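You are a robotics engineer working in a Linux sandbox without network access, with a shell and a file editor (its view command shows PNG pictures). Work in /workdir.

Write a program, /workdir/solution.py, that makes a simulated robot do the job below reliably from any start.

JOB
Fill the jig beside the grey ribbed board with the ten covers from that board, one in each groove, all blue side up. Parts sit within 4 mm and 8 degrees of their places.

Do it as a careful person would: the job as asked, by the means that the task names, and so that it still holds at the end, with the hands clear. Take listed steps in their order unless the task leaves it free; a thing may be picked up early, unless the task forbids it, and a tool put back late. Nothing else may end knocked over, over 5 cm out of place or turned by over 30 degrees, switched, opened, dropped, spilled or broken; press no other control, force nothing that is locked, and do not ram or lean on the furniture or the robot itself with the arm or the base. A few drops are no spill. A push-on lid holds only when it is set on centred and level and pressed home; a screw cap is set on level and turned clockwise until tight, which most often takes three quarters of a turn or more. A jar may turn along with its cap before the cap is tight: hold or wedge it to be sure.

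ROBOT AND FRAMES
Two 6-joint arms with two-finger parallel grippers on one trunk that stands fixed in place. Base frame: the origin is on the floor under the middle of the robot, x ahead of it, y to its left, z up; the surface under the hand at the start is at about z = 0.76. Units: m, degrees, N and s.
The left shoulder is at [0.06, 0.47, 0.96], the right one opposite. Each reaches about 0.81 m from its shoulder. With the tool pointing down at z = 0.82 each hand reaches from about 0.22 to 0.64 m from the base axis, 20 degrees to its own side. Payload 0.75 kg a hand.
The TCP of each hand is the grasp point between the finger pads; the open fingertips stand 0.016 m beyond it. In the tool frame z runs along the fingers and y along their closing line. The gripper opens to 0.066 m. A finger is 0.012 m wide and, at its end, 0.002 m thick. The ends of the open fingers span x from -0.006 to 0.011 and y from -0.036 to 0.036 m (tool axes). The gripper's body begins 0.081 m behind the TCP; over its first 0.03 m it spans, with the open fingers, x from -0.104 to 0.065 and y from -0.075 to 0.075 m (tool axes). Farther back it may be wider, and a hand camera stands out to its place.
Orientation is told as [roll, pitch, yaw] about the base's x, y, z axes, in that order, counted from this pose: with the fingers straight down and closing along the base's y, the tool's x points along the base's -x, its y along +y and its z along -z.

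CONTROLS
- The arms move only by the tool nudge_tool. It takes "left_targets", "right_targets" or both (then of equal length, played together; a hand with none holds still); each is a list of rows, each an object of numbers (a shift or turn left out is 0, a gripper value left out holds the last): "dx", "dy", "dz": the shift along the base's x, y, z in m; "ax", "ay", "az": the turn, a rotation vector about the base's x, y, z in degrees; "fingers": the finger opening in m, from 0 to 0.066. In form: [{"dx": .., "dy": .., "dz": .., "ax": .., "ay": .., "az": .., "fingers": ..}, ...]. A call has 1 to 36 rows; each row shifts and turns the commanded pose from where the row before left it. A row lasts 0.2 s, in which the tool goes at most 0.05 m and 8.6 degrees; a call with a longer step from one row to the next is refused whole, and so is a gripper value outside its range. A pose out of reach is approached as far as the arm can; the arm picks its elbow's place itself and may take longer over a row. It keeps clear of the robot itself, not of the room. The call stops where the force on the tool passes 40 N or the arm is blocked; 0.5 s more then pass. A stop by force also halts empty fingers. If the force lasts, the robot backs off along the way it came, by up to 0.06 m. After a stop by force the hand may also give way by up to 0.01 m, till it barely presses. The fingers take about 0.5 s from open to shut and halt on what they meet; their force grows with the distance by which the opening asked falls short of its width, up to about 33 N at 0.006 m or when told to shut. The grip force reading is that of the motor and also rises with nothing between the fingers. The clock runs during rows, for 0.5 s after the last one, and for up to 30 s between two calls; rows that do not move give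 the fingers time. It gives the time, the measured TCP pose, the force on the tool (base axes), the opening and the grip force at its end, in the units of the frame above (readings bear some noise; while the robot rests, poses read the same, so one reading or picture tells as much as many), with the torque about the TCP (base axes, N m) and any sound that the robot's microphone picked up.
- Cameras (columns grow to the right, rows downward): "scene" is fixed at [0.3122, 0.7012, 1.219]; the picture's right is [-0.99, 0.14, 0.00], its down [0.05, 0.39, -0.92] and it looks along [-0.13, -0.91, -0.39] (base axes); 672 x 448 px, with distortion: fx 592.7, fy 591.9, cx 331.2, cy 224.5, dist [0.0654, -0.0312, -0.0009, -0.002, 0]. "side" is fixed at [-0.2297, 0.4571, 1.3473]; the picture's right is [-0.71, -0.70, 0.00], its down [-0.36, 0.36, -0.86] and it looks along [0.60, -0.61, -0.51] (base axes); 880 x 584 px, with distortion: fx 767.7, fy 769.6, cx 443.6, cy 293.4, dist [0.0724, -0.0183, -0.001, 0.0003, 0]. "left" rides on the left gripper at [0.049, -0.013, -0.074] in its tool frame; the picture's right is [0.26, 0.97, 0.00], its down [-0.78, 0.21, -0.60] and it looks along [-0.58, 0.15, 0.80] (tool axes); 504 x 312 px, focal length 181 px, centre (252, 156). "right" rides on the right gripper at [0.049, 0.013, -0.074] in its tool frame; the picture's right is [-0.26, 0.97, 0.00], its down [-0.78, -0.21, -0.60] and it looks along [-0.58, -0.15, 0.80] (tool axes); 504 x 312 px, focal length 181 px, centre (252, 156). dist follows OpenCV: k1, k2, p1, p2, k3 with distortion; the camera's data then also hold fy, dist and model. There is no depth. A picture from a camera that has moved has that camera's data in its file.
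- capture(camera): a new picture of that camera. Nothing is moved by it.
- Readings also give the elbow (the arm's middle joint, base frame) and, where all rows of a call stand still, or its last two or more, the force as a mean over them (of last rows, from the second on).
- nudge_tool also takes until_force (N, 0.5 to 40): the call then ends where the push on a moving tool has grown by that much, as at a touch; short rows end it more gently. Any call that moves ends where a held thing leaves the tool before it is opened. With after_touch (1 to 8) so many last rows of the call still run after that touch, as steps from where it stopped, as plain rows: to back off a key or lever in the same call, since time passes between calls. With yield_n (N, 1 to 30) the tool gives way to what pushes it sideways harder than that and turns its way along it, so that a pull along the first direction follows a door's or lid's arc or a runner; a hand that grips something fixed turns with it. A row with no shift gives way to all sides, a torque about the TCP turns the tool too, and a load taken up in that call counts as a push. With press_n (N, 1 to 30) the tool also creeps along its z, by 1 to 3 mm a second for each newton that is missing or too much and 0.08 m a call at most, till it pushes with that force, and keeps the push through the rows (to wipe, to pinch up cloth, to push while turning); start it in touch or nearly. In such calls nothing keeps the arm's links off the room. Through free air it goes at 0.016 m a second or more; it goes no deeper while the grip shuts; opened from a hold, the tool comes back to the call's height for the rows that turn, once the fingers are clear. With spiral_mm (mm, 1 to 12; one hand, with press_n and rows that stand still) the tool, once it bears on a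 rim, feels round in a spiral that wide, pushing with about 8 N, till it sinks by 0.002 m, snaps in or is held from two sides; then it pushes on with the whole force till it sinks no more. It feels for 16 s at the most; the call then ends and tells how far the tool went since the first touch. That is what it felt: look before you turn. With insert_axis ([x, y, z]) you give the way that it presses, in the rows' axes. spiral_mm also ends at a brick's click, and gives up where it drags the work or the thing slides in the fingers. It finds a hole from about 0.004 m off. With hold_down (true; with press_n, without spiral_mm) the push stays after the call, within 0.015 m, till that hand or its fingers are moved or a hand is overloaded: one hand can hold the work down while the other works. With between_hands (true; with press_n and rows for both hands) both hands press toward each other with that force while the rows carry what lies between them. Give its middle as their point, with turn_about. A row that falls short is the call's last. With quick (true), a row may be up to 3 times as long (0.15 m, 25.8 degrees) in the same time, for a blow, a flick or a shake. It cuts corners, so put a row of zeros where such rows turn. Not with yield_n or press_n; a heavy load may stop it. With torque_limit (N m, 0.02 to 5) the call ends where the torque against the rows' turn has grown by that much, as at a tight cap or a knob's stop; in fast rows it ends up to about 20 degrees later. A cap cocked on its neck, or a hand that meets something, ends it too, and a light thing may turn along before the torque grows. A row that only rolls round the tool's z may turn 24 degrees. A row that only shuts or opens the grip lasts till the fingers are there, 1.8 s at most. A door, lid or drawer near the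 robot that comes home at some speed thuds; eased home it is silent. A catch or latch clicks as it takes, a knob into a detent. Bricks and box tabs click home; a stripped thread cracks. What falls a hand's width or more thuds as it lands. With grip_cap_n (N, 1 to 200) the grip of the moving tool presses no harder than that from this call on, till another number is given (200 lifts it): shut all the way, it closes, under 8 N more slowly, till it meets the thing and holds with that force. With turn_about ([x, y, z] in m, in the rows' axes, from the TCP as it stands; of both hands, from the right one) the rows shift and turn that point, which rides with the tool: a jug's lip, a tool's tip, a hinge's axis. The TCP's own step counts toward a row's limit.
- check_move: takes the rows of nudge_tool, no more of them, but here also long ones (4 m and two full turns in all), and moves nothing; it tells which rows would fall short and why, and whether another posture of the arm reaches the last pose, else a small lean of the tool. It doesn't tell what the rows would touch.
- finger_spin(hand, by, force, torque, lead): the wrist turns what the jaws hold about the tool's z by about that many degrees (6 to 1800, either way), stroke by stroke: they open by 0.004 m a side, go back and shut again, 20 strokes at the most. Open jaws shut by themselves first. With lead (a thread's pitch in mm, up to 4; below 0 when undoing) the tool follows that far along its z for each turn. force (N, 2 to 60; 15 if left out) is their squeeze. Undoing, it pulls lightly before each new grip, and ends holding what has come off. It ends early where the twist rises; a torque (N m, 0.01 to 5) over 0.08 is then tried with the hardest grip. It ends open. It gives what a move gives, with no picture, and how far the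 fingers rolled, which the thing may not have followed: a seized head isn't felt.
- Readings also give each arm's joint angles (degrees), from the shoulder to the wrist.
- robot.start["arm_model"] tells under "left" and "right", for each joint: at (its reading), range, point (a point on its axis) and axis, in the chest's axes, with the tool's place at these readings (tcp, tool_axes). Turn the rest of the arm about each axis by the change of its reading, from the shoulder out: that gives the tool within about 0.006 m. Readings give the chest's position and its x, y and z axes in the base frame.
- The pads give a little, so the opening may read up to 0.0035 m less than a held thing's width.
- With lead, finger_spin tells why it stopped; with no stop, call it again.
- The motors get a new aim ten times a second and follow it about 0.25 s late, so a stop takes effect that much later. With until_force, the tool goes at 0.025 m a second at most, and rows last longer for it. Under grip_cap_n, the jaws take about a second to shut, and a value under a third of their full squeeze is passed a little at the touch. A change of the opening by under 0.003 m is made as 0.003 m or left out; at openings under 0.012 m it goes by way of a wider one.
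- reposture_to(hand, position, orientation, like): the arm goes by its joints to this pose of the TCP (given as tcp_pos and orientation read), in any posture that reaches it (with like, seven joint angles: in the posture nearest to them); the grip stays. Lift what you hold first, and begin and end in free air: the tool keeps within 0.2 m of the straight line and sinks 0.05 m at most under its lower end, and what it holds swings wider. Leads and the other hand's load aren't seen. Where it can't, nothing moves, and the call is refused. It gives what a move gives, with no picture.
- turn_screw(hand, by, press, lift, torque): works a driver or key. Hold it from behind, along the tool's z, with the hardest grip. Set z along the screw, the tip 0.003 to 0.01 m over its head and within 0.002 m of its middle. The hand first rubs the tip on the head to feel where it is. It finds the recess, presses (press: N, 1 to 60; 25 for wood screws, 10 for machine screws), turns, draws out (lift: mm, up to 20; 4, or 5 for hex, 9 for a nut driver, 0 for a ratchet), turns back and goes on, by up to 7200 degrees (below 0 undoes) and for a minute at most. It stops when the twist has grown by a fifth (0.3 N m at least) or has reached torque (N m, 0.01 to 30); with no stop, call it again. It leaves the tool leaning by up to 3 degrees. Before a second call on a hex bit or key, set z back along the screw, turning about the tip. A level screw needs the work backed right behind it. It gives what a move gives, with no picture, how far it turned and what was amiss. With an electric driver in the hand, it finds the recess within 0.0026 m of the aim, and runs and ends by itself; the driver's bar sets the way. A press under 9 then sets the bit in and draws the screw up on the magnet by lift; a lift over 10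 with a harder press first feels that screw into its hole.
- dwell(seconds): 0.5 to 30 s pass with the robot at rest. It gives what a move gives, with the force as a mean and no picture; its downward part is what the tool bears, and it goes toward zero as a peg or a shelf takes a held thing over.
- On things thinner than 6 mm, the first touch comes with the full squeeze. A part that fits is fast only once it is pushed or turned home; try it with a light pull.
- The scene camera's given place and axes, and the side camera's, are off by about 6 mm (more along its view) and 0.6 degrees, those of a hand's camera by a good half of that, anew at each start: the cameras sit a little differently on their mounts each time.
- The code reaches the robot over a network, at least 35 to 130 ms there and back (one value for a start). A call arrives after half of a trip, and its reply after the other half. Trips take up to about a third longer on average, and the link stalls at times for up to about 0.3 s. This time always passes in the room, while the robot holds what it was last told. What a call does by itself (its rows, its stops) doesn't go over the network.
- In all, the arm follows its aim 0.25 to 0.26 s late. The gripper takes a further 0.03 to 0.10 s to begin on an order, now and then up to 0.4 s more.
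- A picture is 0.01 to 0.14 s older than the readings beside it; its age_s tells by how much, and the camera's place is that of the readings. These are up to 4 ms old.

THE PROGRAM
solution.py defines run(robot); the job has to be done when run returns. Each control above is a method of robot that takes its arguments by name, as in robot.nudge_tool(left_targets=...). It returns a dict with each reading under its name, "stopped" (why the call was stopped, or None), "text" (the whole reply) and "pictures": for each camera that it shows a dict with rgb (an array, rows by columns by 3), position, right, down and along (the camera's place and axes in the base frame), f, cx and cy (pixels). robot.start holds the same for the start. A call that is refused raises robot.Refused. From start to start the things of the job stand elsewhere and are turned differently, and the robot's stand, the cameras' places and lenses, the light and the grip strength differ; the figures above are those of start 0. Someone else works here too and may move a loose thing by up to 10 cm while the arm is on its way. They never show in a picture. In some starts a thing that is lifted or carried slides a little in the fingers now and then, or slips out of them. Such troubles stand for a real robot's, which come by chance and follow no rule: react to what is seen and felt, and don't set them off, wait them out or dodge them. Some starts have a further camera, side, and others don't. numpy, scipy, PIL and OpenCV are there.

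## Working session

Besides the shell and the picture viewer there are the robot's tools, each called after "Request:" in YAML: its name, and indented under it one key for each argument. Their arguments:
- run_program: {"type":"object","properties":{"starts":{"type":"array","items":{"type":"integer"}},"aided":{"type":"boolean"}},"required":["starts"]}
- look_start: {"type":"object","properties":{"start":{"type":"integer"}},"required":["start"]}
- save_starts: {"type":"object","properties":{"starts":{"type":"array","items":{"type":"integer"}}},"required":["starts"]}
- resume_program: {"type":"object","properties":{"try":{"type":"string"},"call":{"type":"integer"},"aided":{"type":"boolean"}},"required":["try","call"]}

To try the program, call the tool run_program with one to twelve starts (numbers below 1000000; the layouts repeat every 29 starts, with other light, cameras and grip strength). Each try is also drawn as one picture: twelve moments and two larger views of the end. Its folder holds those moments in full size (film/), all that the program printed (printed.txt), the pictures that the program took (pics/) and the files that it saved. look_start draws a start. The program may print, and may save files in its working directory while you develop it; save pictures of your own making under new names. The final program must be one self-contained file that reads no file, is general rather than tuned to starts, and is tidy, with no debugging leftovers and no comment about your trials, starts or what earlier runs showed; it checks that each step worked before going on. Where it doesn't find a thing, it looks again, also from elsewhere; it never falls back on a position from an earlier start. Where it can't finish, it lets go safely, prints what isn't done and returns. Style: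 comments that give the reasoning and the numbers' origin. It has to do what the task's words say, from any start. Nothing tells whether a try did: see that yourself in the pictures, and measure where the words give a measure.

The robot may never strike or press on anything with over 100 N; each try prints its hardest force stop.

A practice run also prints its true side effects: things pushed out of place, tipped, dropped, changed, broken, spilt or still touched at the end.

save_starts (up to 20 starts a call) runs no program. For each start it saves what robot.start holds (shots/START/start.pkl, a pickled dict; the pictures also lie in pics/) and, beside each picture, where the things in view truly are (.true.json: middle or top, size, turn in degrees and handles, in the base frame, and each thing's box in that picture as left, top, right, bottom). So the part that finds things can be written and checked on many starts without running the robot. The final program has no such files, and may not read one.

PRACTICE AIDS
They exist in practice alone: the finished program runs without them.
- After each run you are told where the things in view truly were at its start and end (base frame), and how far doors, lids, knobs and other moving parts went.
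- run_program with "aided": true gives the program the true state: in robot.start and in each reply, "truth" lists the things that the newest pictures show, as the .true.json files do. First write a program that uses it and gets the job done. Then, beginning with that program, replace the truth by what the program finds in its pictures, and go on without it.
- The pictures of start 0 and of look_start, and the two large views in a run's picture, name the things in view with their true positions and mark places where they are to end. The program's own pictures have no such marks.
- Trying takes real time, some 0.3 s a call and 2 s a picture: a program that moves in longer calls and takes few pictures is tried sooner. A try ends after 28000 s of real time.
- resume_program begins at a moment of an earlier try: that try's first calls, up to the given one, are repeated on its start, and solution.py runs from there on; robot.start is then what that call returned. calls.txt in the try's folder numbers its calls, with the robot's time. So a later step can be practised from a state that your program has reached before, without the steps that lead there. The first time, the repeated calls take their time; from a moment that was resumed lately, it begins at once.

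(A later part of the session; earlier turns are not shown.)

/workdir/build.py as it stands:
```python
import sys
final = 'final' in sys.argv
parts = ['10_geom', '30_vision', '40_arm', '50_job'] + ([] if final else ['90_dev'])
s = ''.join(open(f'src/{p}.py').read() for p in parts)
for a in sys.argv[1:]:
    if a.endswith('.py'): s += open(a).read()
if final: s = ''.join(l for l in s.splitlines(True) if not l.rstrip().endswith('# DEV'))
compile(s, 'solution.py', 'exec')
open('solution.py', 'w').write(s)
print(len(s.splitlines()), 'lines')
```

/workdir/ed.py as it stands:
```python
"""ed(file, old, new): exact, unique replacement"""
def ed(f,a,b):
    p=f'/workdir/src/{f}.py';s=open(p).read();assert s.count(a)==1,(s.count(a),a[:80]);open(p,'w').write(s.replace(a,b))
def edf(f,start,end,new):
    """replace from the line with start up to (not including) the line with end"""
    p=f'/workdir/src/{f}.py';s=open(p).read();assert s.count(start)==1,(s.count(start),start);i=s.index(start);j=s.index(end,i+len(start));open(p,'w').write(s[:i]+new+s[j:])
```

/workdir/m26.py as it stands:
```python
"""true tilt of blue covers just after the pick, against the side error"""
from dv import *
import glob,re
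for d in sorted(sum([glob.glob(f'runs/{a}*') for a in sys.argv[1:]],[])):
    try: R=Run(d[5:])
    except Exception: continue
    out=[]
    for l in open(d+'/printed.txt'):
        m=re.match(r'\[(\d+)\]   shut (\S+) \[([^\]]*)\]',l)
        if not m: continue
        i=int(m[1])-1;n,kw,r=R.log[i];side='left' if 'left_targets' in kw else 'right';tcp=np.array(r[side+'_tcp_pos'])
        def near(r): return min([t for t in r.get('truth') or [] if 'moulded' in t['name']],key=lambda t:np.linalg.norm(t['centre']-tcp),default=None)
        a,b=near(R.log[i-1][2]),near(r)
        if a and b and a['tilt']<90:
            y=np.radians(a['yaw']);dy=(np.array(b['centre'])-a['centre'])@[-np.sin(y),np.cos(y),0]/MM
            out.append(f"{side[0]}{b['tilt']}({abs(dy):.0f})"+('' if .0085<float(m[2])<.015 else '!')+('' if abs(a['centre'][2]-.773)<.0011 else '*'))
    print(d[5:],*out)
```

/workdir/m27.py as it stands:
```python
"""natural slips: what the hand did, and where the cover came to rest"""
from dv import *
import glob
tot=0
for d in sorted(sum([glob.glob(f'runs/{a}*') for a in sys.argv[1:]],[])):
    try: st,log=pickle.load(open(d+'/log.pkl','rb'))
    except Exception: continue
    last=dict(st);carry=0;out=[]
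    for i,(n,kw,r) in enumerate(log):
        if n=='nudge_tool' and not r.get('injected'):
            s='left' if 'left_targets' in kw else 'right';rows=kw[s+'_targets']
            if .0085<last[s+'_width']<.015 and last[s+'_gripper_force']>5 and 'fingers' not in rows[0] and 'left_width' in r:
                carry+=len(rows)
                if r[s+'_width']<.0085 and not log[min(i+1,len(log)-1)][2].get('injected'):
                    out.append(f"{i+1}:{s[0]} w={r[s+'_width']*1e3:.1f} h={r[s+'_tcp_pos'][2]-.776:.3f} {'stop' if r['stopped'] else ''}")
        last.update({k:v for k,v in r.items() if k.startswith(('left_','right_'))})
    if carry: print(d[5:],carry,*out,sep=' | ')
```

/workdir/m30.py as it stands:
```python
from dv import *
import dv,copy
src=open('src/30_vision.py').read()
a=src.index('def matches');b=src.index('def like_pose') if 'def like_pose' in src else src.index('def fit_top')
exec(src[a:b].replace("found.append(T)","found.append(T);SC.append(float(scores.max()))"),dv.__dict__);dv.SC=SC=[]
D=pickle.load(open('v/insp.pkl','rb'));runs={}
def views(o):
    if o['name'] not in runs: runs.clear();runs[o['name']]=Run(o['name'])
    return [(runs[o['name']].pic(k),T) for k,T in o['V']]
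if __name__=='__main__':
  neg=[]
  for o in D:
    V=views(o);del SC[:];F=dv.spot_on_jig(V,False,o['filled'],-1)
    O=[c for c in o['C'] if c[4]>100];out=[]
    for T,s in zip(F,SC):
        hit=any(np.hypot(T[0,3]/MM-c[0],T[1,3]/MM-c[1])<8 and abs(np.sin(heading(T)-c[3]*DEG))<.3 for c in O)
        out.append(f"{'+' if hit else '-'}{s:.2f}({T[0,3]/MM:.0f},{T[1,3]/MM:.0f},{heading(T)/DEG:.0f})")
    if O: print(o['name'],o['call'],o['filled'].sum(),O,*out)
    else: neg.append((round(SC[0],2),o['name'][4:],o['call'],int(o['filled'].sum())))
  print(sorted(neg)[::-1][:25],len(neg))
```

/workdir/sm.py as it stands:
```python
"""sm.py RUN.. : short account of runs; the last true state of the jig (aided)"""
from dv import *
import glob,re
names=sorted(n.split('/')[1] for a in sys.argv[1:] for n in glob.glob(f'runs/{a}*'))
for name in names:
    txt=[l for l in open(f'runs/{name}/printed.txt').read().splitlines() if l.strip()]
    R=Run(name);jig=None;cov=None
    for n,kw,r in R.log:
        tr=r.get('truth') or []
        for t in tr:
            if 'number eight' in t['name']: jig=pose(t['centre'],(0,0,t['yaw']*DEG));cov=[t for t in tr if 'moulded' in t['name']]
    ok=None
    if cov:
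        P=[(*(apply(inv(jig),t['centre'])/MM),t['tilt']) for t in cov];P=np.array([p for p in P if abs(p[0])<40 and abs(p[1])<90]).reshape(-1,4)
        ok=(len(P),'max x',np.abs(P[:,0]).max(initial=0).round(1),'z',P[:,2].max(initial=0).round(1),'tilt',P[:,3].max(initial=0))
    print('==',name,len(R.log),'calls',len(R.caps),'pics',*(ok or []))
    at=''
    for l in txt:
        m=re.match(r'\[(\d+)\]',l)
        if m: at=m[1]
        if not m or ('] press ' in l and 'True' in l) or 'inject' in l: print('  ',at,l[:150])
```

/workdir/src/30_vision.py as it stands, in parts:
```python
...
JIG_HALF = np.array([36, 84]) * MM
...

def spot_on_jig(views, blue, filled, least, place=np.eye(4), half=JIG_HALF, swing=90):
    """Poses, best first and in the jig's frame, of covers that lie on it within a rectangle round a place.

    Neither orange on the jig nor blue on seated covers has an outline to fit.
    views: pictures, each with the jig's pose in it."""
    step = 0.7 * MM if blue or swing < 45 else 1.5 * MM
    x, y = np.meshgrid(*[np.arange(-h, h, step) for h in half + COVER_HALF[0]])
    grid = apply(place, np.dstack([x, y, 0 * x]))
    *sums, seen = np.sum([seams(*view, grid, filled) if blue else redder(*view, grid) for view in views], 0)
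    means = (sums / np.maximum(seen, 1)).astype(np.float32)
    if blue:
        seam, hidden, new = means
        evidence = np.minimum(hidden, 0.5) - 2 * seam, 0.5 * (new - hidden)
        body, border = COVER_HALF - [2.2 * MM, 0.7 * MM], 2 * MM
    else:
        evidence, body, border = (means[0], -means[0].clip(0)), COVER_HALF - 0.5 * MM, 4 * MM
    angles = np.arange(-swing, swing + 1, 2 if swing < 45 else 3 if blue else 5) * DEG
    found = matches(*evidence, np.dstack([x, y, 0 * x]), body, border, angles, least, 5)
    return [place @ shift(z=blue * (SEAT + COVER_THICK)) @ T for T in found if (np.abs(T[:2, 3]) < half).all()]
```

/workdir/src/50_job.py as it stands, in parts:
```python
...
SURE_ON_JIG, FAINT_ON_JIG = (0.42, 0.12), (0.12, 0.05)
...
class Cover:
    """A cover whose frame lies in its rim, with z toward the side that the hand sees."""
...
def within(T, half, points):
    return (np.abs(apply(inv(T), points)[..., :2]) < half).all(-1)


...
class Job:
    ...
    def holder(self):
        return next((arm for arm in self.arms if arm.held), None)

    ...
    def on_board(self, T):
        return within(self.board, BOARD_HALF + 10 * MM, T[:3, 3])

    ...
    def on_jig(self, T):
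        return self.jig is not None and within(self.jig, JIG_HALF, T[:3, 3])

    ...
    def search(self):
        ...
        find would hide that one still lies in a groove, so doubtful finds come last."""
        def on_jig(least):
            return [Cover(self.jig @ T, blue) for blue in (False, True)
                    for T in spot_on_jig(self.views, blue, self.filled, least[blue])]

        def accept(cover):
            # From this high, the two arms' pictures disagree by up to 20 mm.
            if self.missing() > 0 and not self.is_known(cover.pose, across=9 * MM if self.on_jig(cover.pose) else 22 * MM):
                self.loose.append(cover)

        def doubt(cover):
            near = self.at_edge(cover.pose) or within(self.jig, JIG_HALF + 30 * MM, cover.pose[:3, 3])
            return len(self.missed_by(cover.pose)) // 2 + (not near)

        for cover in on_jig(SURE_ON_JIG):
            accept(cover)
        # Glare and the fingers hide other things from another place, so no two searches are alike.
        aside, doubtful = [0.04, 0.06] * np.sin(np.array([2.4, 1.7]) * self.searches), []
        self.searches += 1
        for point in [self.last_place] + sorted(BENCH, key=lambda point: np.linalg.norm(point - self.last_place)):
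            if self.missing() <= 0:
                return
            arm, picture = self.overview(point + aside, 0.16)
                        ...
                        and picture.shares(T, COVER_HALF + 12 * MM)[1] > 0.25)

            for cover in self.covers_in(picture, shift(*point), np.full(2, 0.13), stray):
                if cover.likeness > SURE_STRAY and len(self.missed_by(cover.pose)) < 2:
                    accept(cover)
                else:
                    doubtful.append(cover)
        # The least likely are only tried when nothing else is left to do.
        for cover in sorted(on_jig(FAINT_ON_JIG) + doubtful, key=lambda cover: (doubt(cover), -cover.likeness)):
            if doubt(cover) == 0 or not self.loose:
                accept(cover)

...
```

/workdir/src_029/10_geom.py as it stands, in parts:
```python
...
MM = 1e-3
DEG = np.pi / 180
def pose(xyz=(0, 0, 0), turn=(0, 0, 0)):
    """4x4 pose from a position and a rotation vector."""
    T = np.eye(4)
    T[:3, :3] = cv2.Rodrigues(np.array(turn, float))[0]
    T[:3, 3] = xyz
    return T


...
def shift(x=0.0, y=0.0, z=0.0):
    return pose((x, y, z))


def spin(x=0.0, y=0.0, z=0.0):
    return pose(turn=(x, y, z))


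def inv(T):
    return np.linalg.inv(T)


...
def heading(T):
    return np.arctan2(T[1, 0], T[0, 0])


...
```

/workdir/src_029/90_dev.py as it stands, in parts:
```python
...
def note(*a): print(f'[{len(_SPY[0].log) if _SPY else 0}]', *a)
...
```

```bash
cd /workdir; cat > m34.py <<'E'
from m30 import *
neg=[]
for o in D:
    V=views(o);del SC[:]
    a=src.index('def spot_on_jig');exec(src[a:].replace("if (np.abs(T[:2, 3]) < half).all()]","]"),dv.__dict__)
    F=dv.spot_on_jig(V,True,o['filled'],-1)
    O=[c for c in o['C'] if c[4]<70 and c[2]>2];out=[]
    for T,s in zip(F,SC):
        if not within(np.eye(4),JIG_HALF,T[:3,3]): continue
        hit=any(np.hypot(T[0,3]/MM-c[0],T[1,3]/MM-c[1])<8 and abs(np.sin(heading(T)-c[3]*DEG))<.3 for c in O)
        out.append((f"{'+' if hit else '-'}{s:.2f}({T[0,3]/MM:.0f},{T[1,3]/MM:.0f},{heading(T)/DEG:.0f})",s))
    if O: print(o['name'][1:],o['call'],o['filled'].sum(),*[str(c).replace(' ','') for c in O],*[a for a,b in out[:3]])
    elif out: neg.append((round(out[0][1],2),o['name'][1:],o['call'],out[0][0],max([c[4] for c in o['C']],default=0)))
print(*sorted(neg)[::-1][:22],len(neg),sep='\n')
E
time python3 m34.py
```

```text
23_start1 172 6 (-7,68,4,28,8) +0.31(-6,68,27)
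23_start16 245 6 (-7,26,3,33,0) +0.28(-6,25,33)
23_start3 102 1 (9,10,3,-86,0) +0.26(9,10,-87)
24_start12 286 9 (-5,-24,5,4,0) +0.17(-6,-25,6)
24_start2 320 9 (-9,-30,5,-9,0) +0.24(-10,-29,-6)
24_start2 337 9 (-2,51,5,11,0) +0.21(-0,52,12)
24_start2 354 9 (9,44,5,-1,0) +0.25(12,43,0)
24_start2 370 9 (2,-7,5,-5,0) +0.14(0,-6,-6)
24_start2 387 9 (3,26,5,15,0) +0.22(3,26,15)
24_start2 405 9 (1,28,5,0,0) +0.25(0,28,0)
24_start2 421 9 (-9,16,5,25,0) +0.19(-9,15,24)
24_start2 438 9 (4,12,5,59,0) +0.26(3,12,60)
24_start2 453 9 (-4,-14,5,1,0) +0.23(-5,-13,0)
24_start27 453 8 (9,-32,5,5,0) +0.20(11,-31,3)
24_start27 469 8 (-4,21,5,-4,0) +0.08(-1,20,-6)
24_start27 489 8 (8,-42,5,14,0) +0.19(9,-41,12)
24_start27 505 8 (10,15,5,-10,0) +0.22(12,14,-9)
24_start27 520 8 (-5,-24,5,-12,0) +0.13(-6,-23,-15)
24_start27 535 8 (-3,-53,5,2,0) +0.16(-2,-53,0)
25_start16 164 2 (-1,48,3,-20,8) +0.26(-2,48,-21) -0.26(-2,-81,0)
25_start16 190 2 (-1,48,3,-20,8) +0.28(-1,47,-21)
26_start14 98 2 (-8,-24,3,-24,0) +0.24(-9,-23,-24)
28_start12 33 0 (-30,16,3,-86,0) +0.22(-29,15,-87)
28_start16 221 4 (0,-34,5,20,0) +0.29(1,-33,21)
29_start16 198 4 (8,7,3,87,0) +0.32(8,7,87)
29_start16 414 7 (2,49,5,-33,0) +0.22(3,48,-33)
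29_start42 191 6 (2,0,3,0,8) +0.28(2,-0,0) -0.02(-0,10,0)
29_start42 923 8 (0,-7,6,0,14) +0.08(-3,-5,0)
29_start42 969 8 (0,-28,3,0,14) (0,-11,5,0,14) +0.34(1,-28,0) +0.16(1,-11,0) -0.04(-3,-2,9)
29_start42 987 7 (0,-33,3,0,18) (0,-11,5,0,14) +0.13(1,-32,0) +0.12(-3,-4,0)
29_start42 1005 7 (0,-33,3,0,18) (-1,-5,5,-3,0) +0.20(-2,-4,-3) +0.11(1,-32,0)
29_start42 1025 7 (0,-33,3,0,18) (-4,-1,3,0,6) +0.22(-2,-1,0) +0.10(1,-32,0) -0.05(-0,10,0)
29_start42 1081 7 (0,-33,3,0,18) -0.14(-1,10,0) +0.11(1,-32,0)
29_start42 1210 9 (-1,-25,5,0,39) +0.20(0,-28,0) -0.13(-1,10,0)
(0.26, '29_start14', 271, '-0.26(-19,57,-15)', 15)
(0.22, '23_start3', 227, '-0.22(10,-18,9)', 16)
(0.2, '27_start14', 9, '-0.20(2,68,0)', 26)
(0.19, '29_start42', 1584, '-0.19(0,-39,0)', 16)
(0.19, '29_start42', 1239, '-0.19(-3,-4,0)', 161)
(0.19, '28_start16', 742, '-0.19(2,11,-9)', 17)
(0.17, '26_start27', 698, '-0.17(0,4,0)', 34)
(0.17, '23_start16', 437, '-0.17(0,52,0)', 23)
(0.16, '28_start16', 32, '-0.16(-14,62,3)', 3)
(0.16, '28_start12', 423, '-0.16(2,-69,0)', 30)
(0.16, '23_start16', 402, '-0.16(0,52,0)', 11)
(0.16, '23_start14', 94, '-0.16(-4,-10,0)', 23)
(0.14, '29_start42', 1107, '-0.14(-1,10,0)', 166)
(0.09, '26_start27', 231, '-0.09(-1,33,0)', 21)
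(0.08, '28_start12', 221, '-0.08(2,-19,0)', 23)
(0.0, '28_start16', 768, '-0.00(4,10,0)', 31)
16
real	1m11.028s
user	1m8.059s
sys	0m0.904s
```

```bash
cd /workdir; cat > e7.py <<'E'
from ed import *
ed('50_job','''        def on_jig(least):
            return [Cover(self.jig @ T, blue) for blue in (False, True)
                    for T in spot_on_jig(self.views, blue, self.filled, least[blue])]
''','''        def on_jig(blue, least):
            return [Cover(self.jig @ T, blue) for T in spot_on_jig(self.views, blue, self.filled, least[blue])]
''')
ed('50_job','for cover in on_jig(SURE_ON_JIG):','for cover in on_jig(False, SURE_ON_JIG):')
ed('50_job','''        for cover in sorted(on_jig(FAINT_ON_JIG) + doubtful, key=lambda cover: (doubt(cover), -cover.likeness)):
''','''        doubtful += on_jig(True, FAINT_ON_JIG) + on_jig(False, FAINT_ON_JIG)
        for cover in sorted(doubtful, key=lambda cover: (doubt(cover), -cover.likeness)):
''')
E
python3 e7.py && python3 build.py
```

```text
1720 lines
```

Request:
run_program:
  starts: [42,4]
  aided: true

```text
start 42: the program ran to its end; ended at 1060 s after 432 calls; force stops 0; side effects: none; picture: runs/030_start42/film.png
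truly, at the start (base frame, m): grooved jig number eight middle [0.32, -0.14, 0.768], turned -96.0 degrees; moulded cover middle [0.274, 0.136, 0.773], turned -80.0 degrees; moulded cover middle [0.282, 0.062, 0.773], turned -79.0 degrees; moulded cover middle [0.312, 0.141, 0.773], turned -85.0 degrees; moulded cover middle [0.321, 0.065, 0.773], turned -82.0 degrees; moulded cover middle [0.351, 0.148, 0.773], turned -82.0 degrees; moulded cover middle [0.36, 0.069, 0.773], turned -78.0 degrees; moulded cover middle [0.39, 0.152, 0.773], turned -84.0 degrees; moulded cover middle [0.399, 0.074, 0.773], turned -77.0 degrees; moulded cover middle [0.429, 0.154, 0.773], turned -90.0 degrees; moulded cover middle [0.438, 0.078, 0.773], turned -88.0 degrees; press lever middle [0.609, -0.22, 1.078], turned to -0.0 degrees (shut 0.0, open 80.0); ribbed board middle [0.356, 0.108, 0.765], turned -83.0 degrees; press ram middle [0.62, -0.18, 0.875], slid to 0.0 (shut 0.0, open 0.028); hand roller middle [0.51, 0.063, 0.772], turned -90.0 degrees; roller wheel middle [0.51, 0.0, 0.775], turned to 0.4 degrees (shut 0.0, open 360.0)
truly, at the end (base frame, m): grooved jig number eight middle [0.32, -0.14, 0.768], turned -96.0 degrees; moulded cover middle [0.283, -0.137, 0.776], turned -96.0 degrees; moulded cover middle [0.254, -0.133, 0.776], turned -96.0 degrees; moulded cover middle [0.313, -0.137, 0.776], turned -96.0 degrees; moulded cover middle [0.386, -0.147, 0.776], turned -96.0 degrees; moulded cover middle [0.342, -0.141, 0.776], turned -96.0 degrees; moulded cover middle [0.269, -0.135, 0.776], turned -96.0 degrees; moulded cover middle [0.372, -0.144, 0.776], turned -96.0 degrees; moulded cover middle [0.298, -0.138, 0.776], turned -95.0 degrees; moulded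 cover middle [0.357, -0.143, 0.776], turned 83.0 degrees; moulded cover middle [0.327, -0.14, 0.776], turned -96.0 degrees; plastic cover middle [0.498, 0.28, 0.776], turned -90.0 degrees; press lever middle [0.609, -0.22, 1.078], turned to -0.0 degrees (shut 0.0, open 80.0); plastic cover middle [0.513, 0.281, 0.776], turned -90.0 degrees; plastic cover middle [0.528, 0.281, 0.776], turned -90.0 degrees; plastic cover middle [0.543, 0.281, 0.776], turned -90.0 degrees
truly, parts that move: press lever turns from 0 (shut) to 80 (open) degrees: -0 at the start, -0 to -0 on the way, -0 at the end; press ram slides from 0 (shut) to 28 (open) mm: 0 at the start, 0 to 0 on the way, 0 at the end; roller wheel turns from 0 (shut) to 360 (open) degrees: 0.4 at the start, 0.4 to 0.4 on the way, 0.4 at the end; clear key slides from 0 (shut) to 2 (open) mm: -0 at the start, -0 to -0 on the way, -0 at the end; plus-one key slides from 0 (shut) to 2 (open) mm: -0 at the start, -0 to -0 on the way, -0 at the end

start 4: the program ran to its end; ended at 841 s after 362 calls; force stops 0; side effects: none; picture: runs/030_start4/film.png
truly, at the start (base frame, m): grooved jig number eight middle [0.37, -0.08, 0.768], turned -90.0 degrees; moulded cover middle [0.283, 0.103, 0.773], turned -91.0 degrees; moulded cover middle [0.277, 0.028, 0.773], turned -90.0 degrees; moulded cover middle [0.322, 0.1, 0.773], turned -97.0 degrees; moulded cover middle [0.316, 0.024, 0.773], turned -93.0 degrees; moulded cover middle [0.361, 0.099, 0.773], turned -93.0 degrees; moulded cover middle [0.355, 0.019, 0.773], turned -90.0 degrees; moulded cover middle [0.4, 0.096, 0.773], turned -96.0 degrees; moulded cover middle [0.394, 0.017, 0.773], turned -88.0 degrees; moulded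 cover middle [0.439, 0.09, 0.773], turned -101.0 degrees; moulded cover middle [0.432, 0.013, 0.773], turned -100.0 degrees; press lever middle [0.609, -0.22, 1.078], turned to -0.0 degrees (shut 0.0, open 80.0); ribbed board middle [0.358, 0.059, 0.765], turned -95.0 degrees; roller wheel middle [0.51, 0.0, 0.775], turned to 0.4 degrees (shut 0.0, open 360.0); press ram middle [0.62, -0.18, 0.875], slid to 0.0 (shut 0.0, open 0.028); hand roller middle [0.51, 0.063, 0.772], turned -90.0 degrees
truly, at the end (base frame, m): grooved jig number eight middle [0.37, -0.08, 0.768], turned -90.0 degrees; moulded cover middle [0.347, -0.079, 0.776], turned -90.0 degrees; moulded cover middle [0.303, -0.08, 0.776], turned -90.0 degrees; moulded cover middle [0.363, -0.08, 0.776], turned -90.0 degrees; moulded cover middle [0.437, -0.079, 0.776], turned -89.0 degrees; moulded cover middle [0.393, -0.077, 0.776], turned -90.0 degrees; moulded cover middle [0.318, -0.08, 0.776], turned -90.0 degrees; moulded cover middle [0.422, -0.082, 0.776], turned -91.0 degrees; moulded cover middle [0.333, -0.079, 0.776], turned -90.0 degrees; moulded cover middle [0.407, -0.081, 0.776], turned -90.0 degrees; moulded cover middle [0.378, -0.08, 0.776], turned -90.0 degrees; plastic cover middle [0.499, 0.444, 0.776], turned -94.0 degrees; plastic cover middle [0.513, 0.442, 0.776], turned -94.0 degrees; plastic cover middle [0.498, 0.28, 0.776], turned -90.0 degrees; press lever middle [0.609, -0.22, 1.078], turned to -0.0 degrees (shut 0.0, open 80.0); plastic cover middle [0.513, 0.281, 0.776], turned -90.0 degrees
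truly, parts that move: press lever turns from 0 (shut) to 80 (open) degrees: -0 at the start, -0 to -0 on the way, -0 at the end; roller wheel turns from 0 (shut) to 360 (open) degrees: 0.4 at the start, 0.4 to 0.4 on the way, 0.4 at the end; press ram slides from 0 (shut) to 28 (open) mm: 0 at the start, 0 to 0 on the way, 0 at the end; clear key slides from 0 (shut) to 2 (open) mm: -0 at the start, -0 to -0 on the way, -0 at the end; plus-one key slides from 0 (shut) to 2 (open) mm: -0 at the start, -0 to -0 on the way, -0 at the end
```

```bash
cd /workdir; python3 sm.py 030; python3 m27.py 030; python3 m26.py 030; python3 m25.py 030 | head -3
```

```text
== 030_start4 362 calls 107 pics 10 max x 3.0 z 8.0 tilt 0.0
   136 Setback: the cover has rolled on edge in the right hand.
   136 Setback: the right hand has lost its cover.
   155 [155] press 6 True
   245 Setback: the left hand has lost its cover.
   361 All ten covers lie in the jig, blue side up.
   361 cpu 32.444934495
== 030_start42 432 calls 117 pics 10 max x 2.3 z 8.0 tilt 0.0
   195 Setback: the right hand has lost its cover.
   296 Setback: the left hand has lost its cover.
   431 All ten covers lie in the jig, blue side up.
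   431 cpu 34.312104695
030_start4 | 778 | 137:r w=3.0 h=0.018 stop | 246:l w=0.0 h=0.032 stop
030_start42 | 1113 | 196:r w=0.0 h=0.051 stop | 297:l w=0.0 h=0.095 stop
030_start4 r0(1) r0(1) r1(1) r8(1) l1(0) r1(0) r2(1) l1(0) r1(1) r1(1)
030_start42 r0(0) r0(0) r0(0) r0(1) r0(1) r0(2) l1(1) r13(1)* l0(1) r1(0)* r12(1)* r2(0)* l15(1) r0(0)
030_start4 L 6.9/6 7.6/7  R 5.7/5 8.5/8 6.1/4 8.3/9 7.4/6 8.1/6 7.2/5
030_start42 L  R 4.8/4 9.0/8 8.8/7 8.7/8 8.0/6 9.0/8 6.7/7 7.6/8 7.6/8 7.2/6
19 bias -0.9052631578947308 0.878679442303546
```

```bash
cd /workdir; cat > x15.py <<'E'


_pick, _fill, _press, _put, _n = Job.pick, Job.fill, Job.press_level, Job.put_down, dict(pick=0, fill=0, press=0, put=0)
_rng = np.random.default_rng(5)
def _move(T, d):
    a = _rng.uniform(0, 7); return shift(d * np.cos(a), d * np.sin(a)) @ shift(*T[:3, 3]) @ spin(z=_rng.uniform(-20, 20) * DEG) @ inv(shift(*T[:3, 3]))
def _board(s):
    M = _move(s.board, 0.09); note('MOVE board', M[:2, 3])
    for c in s.loose:
        if s.on_board(c.pose): c.pose = M @ c.pose
    s.board = M @ s.board
def _jig(s):
    M = _move(s.jig, 0.09); s.jig = M @ s.jig; note('MOVE jig', s.jig[:2, 3] / MM)
_step = Job.step
def step(s):
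    k = 'fill' if s.holder() else 'press' if s.filled.all() else 'pick'
    if s.stock_taken:
        _n[k] += 1
        if k == 'pick' and _n[k] in (2, 8): _board(s)
        if k == 'fill' and _n[k] in (3, 9): _jig(s)
        if k == 'press' and _n[k] == 3: _jig(s)
        if k == 'pick' and _n[k] == 5:
            for c in s.loose[:1]: c.pose = _move(c.pose, 0.06) @ c.pose; note('MOVE cover', c.pose[:2, 3] / MM)
    _step(s)
Job.step = step
E
python3 build.py x15.py
```

```text
1745 lines
```

Request:
run_program:
  starts: [60]
  aided: true

```text
start 60: the program ran to its end; ended at 3583 s after 1181 calls; force stops 0; side effects: none; picture: runs/031_start60/film.png
truly, at the start (base frame, m): grooved jig number eight middle [0.38, -0.122, 0.768], turned 61.0 degrees; moulded cover middle [0.258, 0.105, 0.773], turned -95.0 degrees; moulded cover middle [0.246, 0.031, 0.773], turned -94.0 degrees; moulded cover middle [0.296, 0.099, 0.773], turned -101.0 degrees; moulded cover middle [0.285, 0.024, 0.773], turned -97.0 degrees; moulded cover middle [0.335, 0.095, 0.773], turned -97.0 degrees; moulded cover middle [0.323, 0.017, 0.773], turned -94.0 degrees; moulded cover middle [0.374, 0.089, 0.773], turned -100.0 degrees; moulded cover middle [0.362, 0.011, 0.773], turned -92.0 degrees; moulded cover middle [0.412, 0.081, 0.773], turned -105.0 degrees; moulded cover middle [0.4, 0.005, 0.773], turned -104.0 degrees; ribbed board middle [0.329, 0.056, 0.765], turned -99.0 degrees; press lever middle [0.609, -0.22, 1.078], turned to -0.0 degrees (shut 0.0, open 80.0); hand roller middle [0.51, 0.063, 0.772], turned -90.0 degrees; roller wheel middle [0.51, 0.0, 0.775], turned to 0.4 degrees (shut 0.0, open 360.0); press ram middle [0.62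, -0.18, 0.875], slid to 0.0 (shut 0.0, open 0.028)
truly, at the end (base frame, m): grooved jig number eight middle [0.38, -0.122, 0.768], turned 61.0 degrees; moulded cover middle [0.388, -0.124, 0.776], turned -119.0 degrees; moulded cover middle [0.336, -0.094, 0.776], turned 61.0 degrees; moulded cover middle [0.361, -0.109, 0.776], turned -119.0 degrees; moulded cover middle [0.424, -0.148, 0.776], turned 61.0 degrees; moulded cover middle [0.373, -0.118, 0.776], turned -119.0 degrees; moulded cover middle [0.322, -0.089, 0.776], turned 61.0 degrees; moulded cover middle [0.413, -0.139, 0.776], turned 61.0 degrees; moulded cover middle [0.347, -0.104, 0.776], turned 61.0 degrees; moulded cover middle [0.4, -0.132, 0.776], turned -119.0 degrees; moulded cover middle [0.438, -0.154, 0.776], turned -119.0 degrees; plastic cover middle [0.513, 0.442, 0.776], turned -94.0 degrees; plastic cover middle [0.498, 0.28, 0.776], turned -90.0 degrees; press lever middle [0.609, -0.22, 1.078], turned to -0.0 degrees (shut 0.0, open 80.0); plastic cover middle [0.528, 0.441, 0.776], turned -94.0 degrees; plastic cover middle [0.513, 0.281, 0.776], turned -90.0 degrees
truly, parts that move: press lever turns from 0 (shut) to 80 (open) degrees: -0 at the start, -0 to -0 on the way, -0 at the end; roller wheel turns from 0 (shut) to 360 (open) degrees: 0.4 at the start, 0.4 to 0.4 on the way, 0.4 at the end; press ram slides from 0 (shut) to 28 (open) mm: 0 at the start, 0 to 0 on the way, 0 at the end; clear key slides from 0 (shut) to 2 (open) mm: -0 at the start, -0 to -0 on the way, -0 at the end; plus-one key slides from 0 (shut) to 2 (open) mm: -0 at the start, -0 to -0 on the way, -0 at the end
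```

```bash
cd /workdir && ls && python3 sm.py 031 | head -100
```

```text
a1.py
a2.py
a3.py
a4.py
a5.py
a6.py
b1.py
b10.py
b2.pkl
b2.py
b3.py
b4.py
b5.py
b6.pkl
b6.py
b7.py
b8.py
b9.py
base.py
build.py
c2.py
crop.py
d1.py
d2.py
d3.py
ds
ds1.txt
ds2.txt
dv.py
e1.py
e2.py
e3.py
e4.py
e5.py
e6.py
e7.py
ed.py
f1.py
g1.py
g1_015_start1.pkl
g1_015_start5.pkl
g2.py
g3.py
h1.py
inj.py
jigset.pkl
k1.py
k2.py
k3.py
k4.py
k5.py
k6.py
k7.py
k8.py
k9.py
kin.py
ld.py
lg.py
m1.py
m10.py
m11.py
m12.py
m13.py
m14.py
m15.py
m16.py
m17.py
m18.py
m19.py
m2.py
m20.py
m21.py
m22.py
m23.py
m24.py
m25.py
m26.py
m27.py
m28.py
m29.py
m3.py
m30.py
m31.py
m32.py
m33.py
m34.py
m4.py
m5.py
m6.py
m7.py
m8.py
m9.py
mont.py
pics
plot.py
pr.py
pv.py
rect.py
resume.py
rolls.npy
runs
shots
sm.py
solution.py
src
src_015
src_019
src_023
src_025
src_029
start0
tab.py
th.py
tj.py
tr.py
truth.py
v
vis0.py
vis1.py
vis2.py
x1.py
x10.py
x11.py
x12.py
x13.py
x14.py
x15.py
x2.py
x3.py
x4.py
x5.py
x6.py
x8.py
x9.py
xr.py
== 031_start60 1181 calls 433 pics 10 max x 3.2 z 8.0 tilt 0.0
   60 Setback: the jig isn't where it was.
   156 Setback: a pose is out of the right arm's reach.
   412 Setback: a cover is missing.
   961 Setback: the right hand has lost its cover.
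   1005 Setback: the fingers don't close on a cover.
   1042 Setback: the left arm fell short: stopped in row 5 (left hand): the held thing left the tool; the commanded pose is now the measured one.
   1180 All ten covers lie in the jig, blue side up.
   1180 cpu 148.595828508
```

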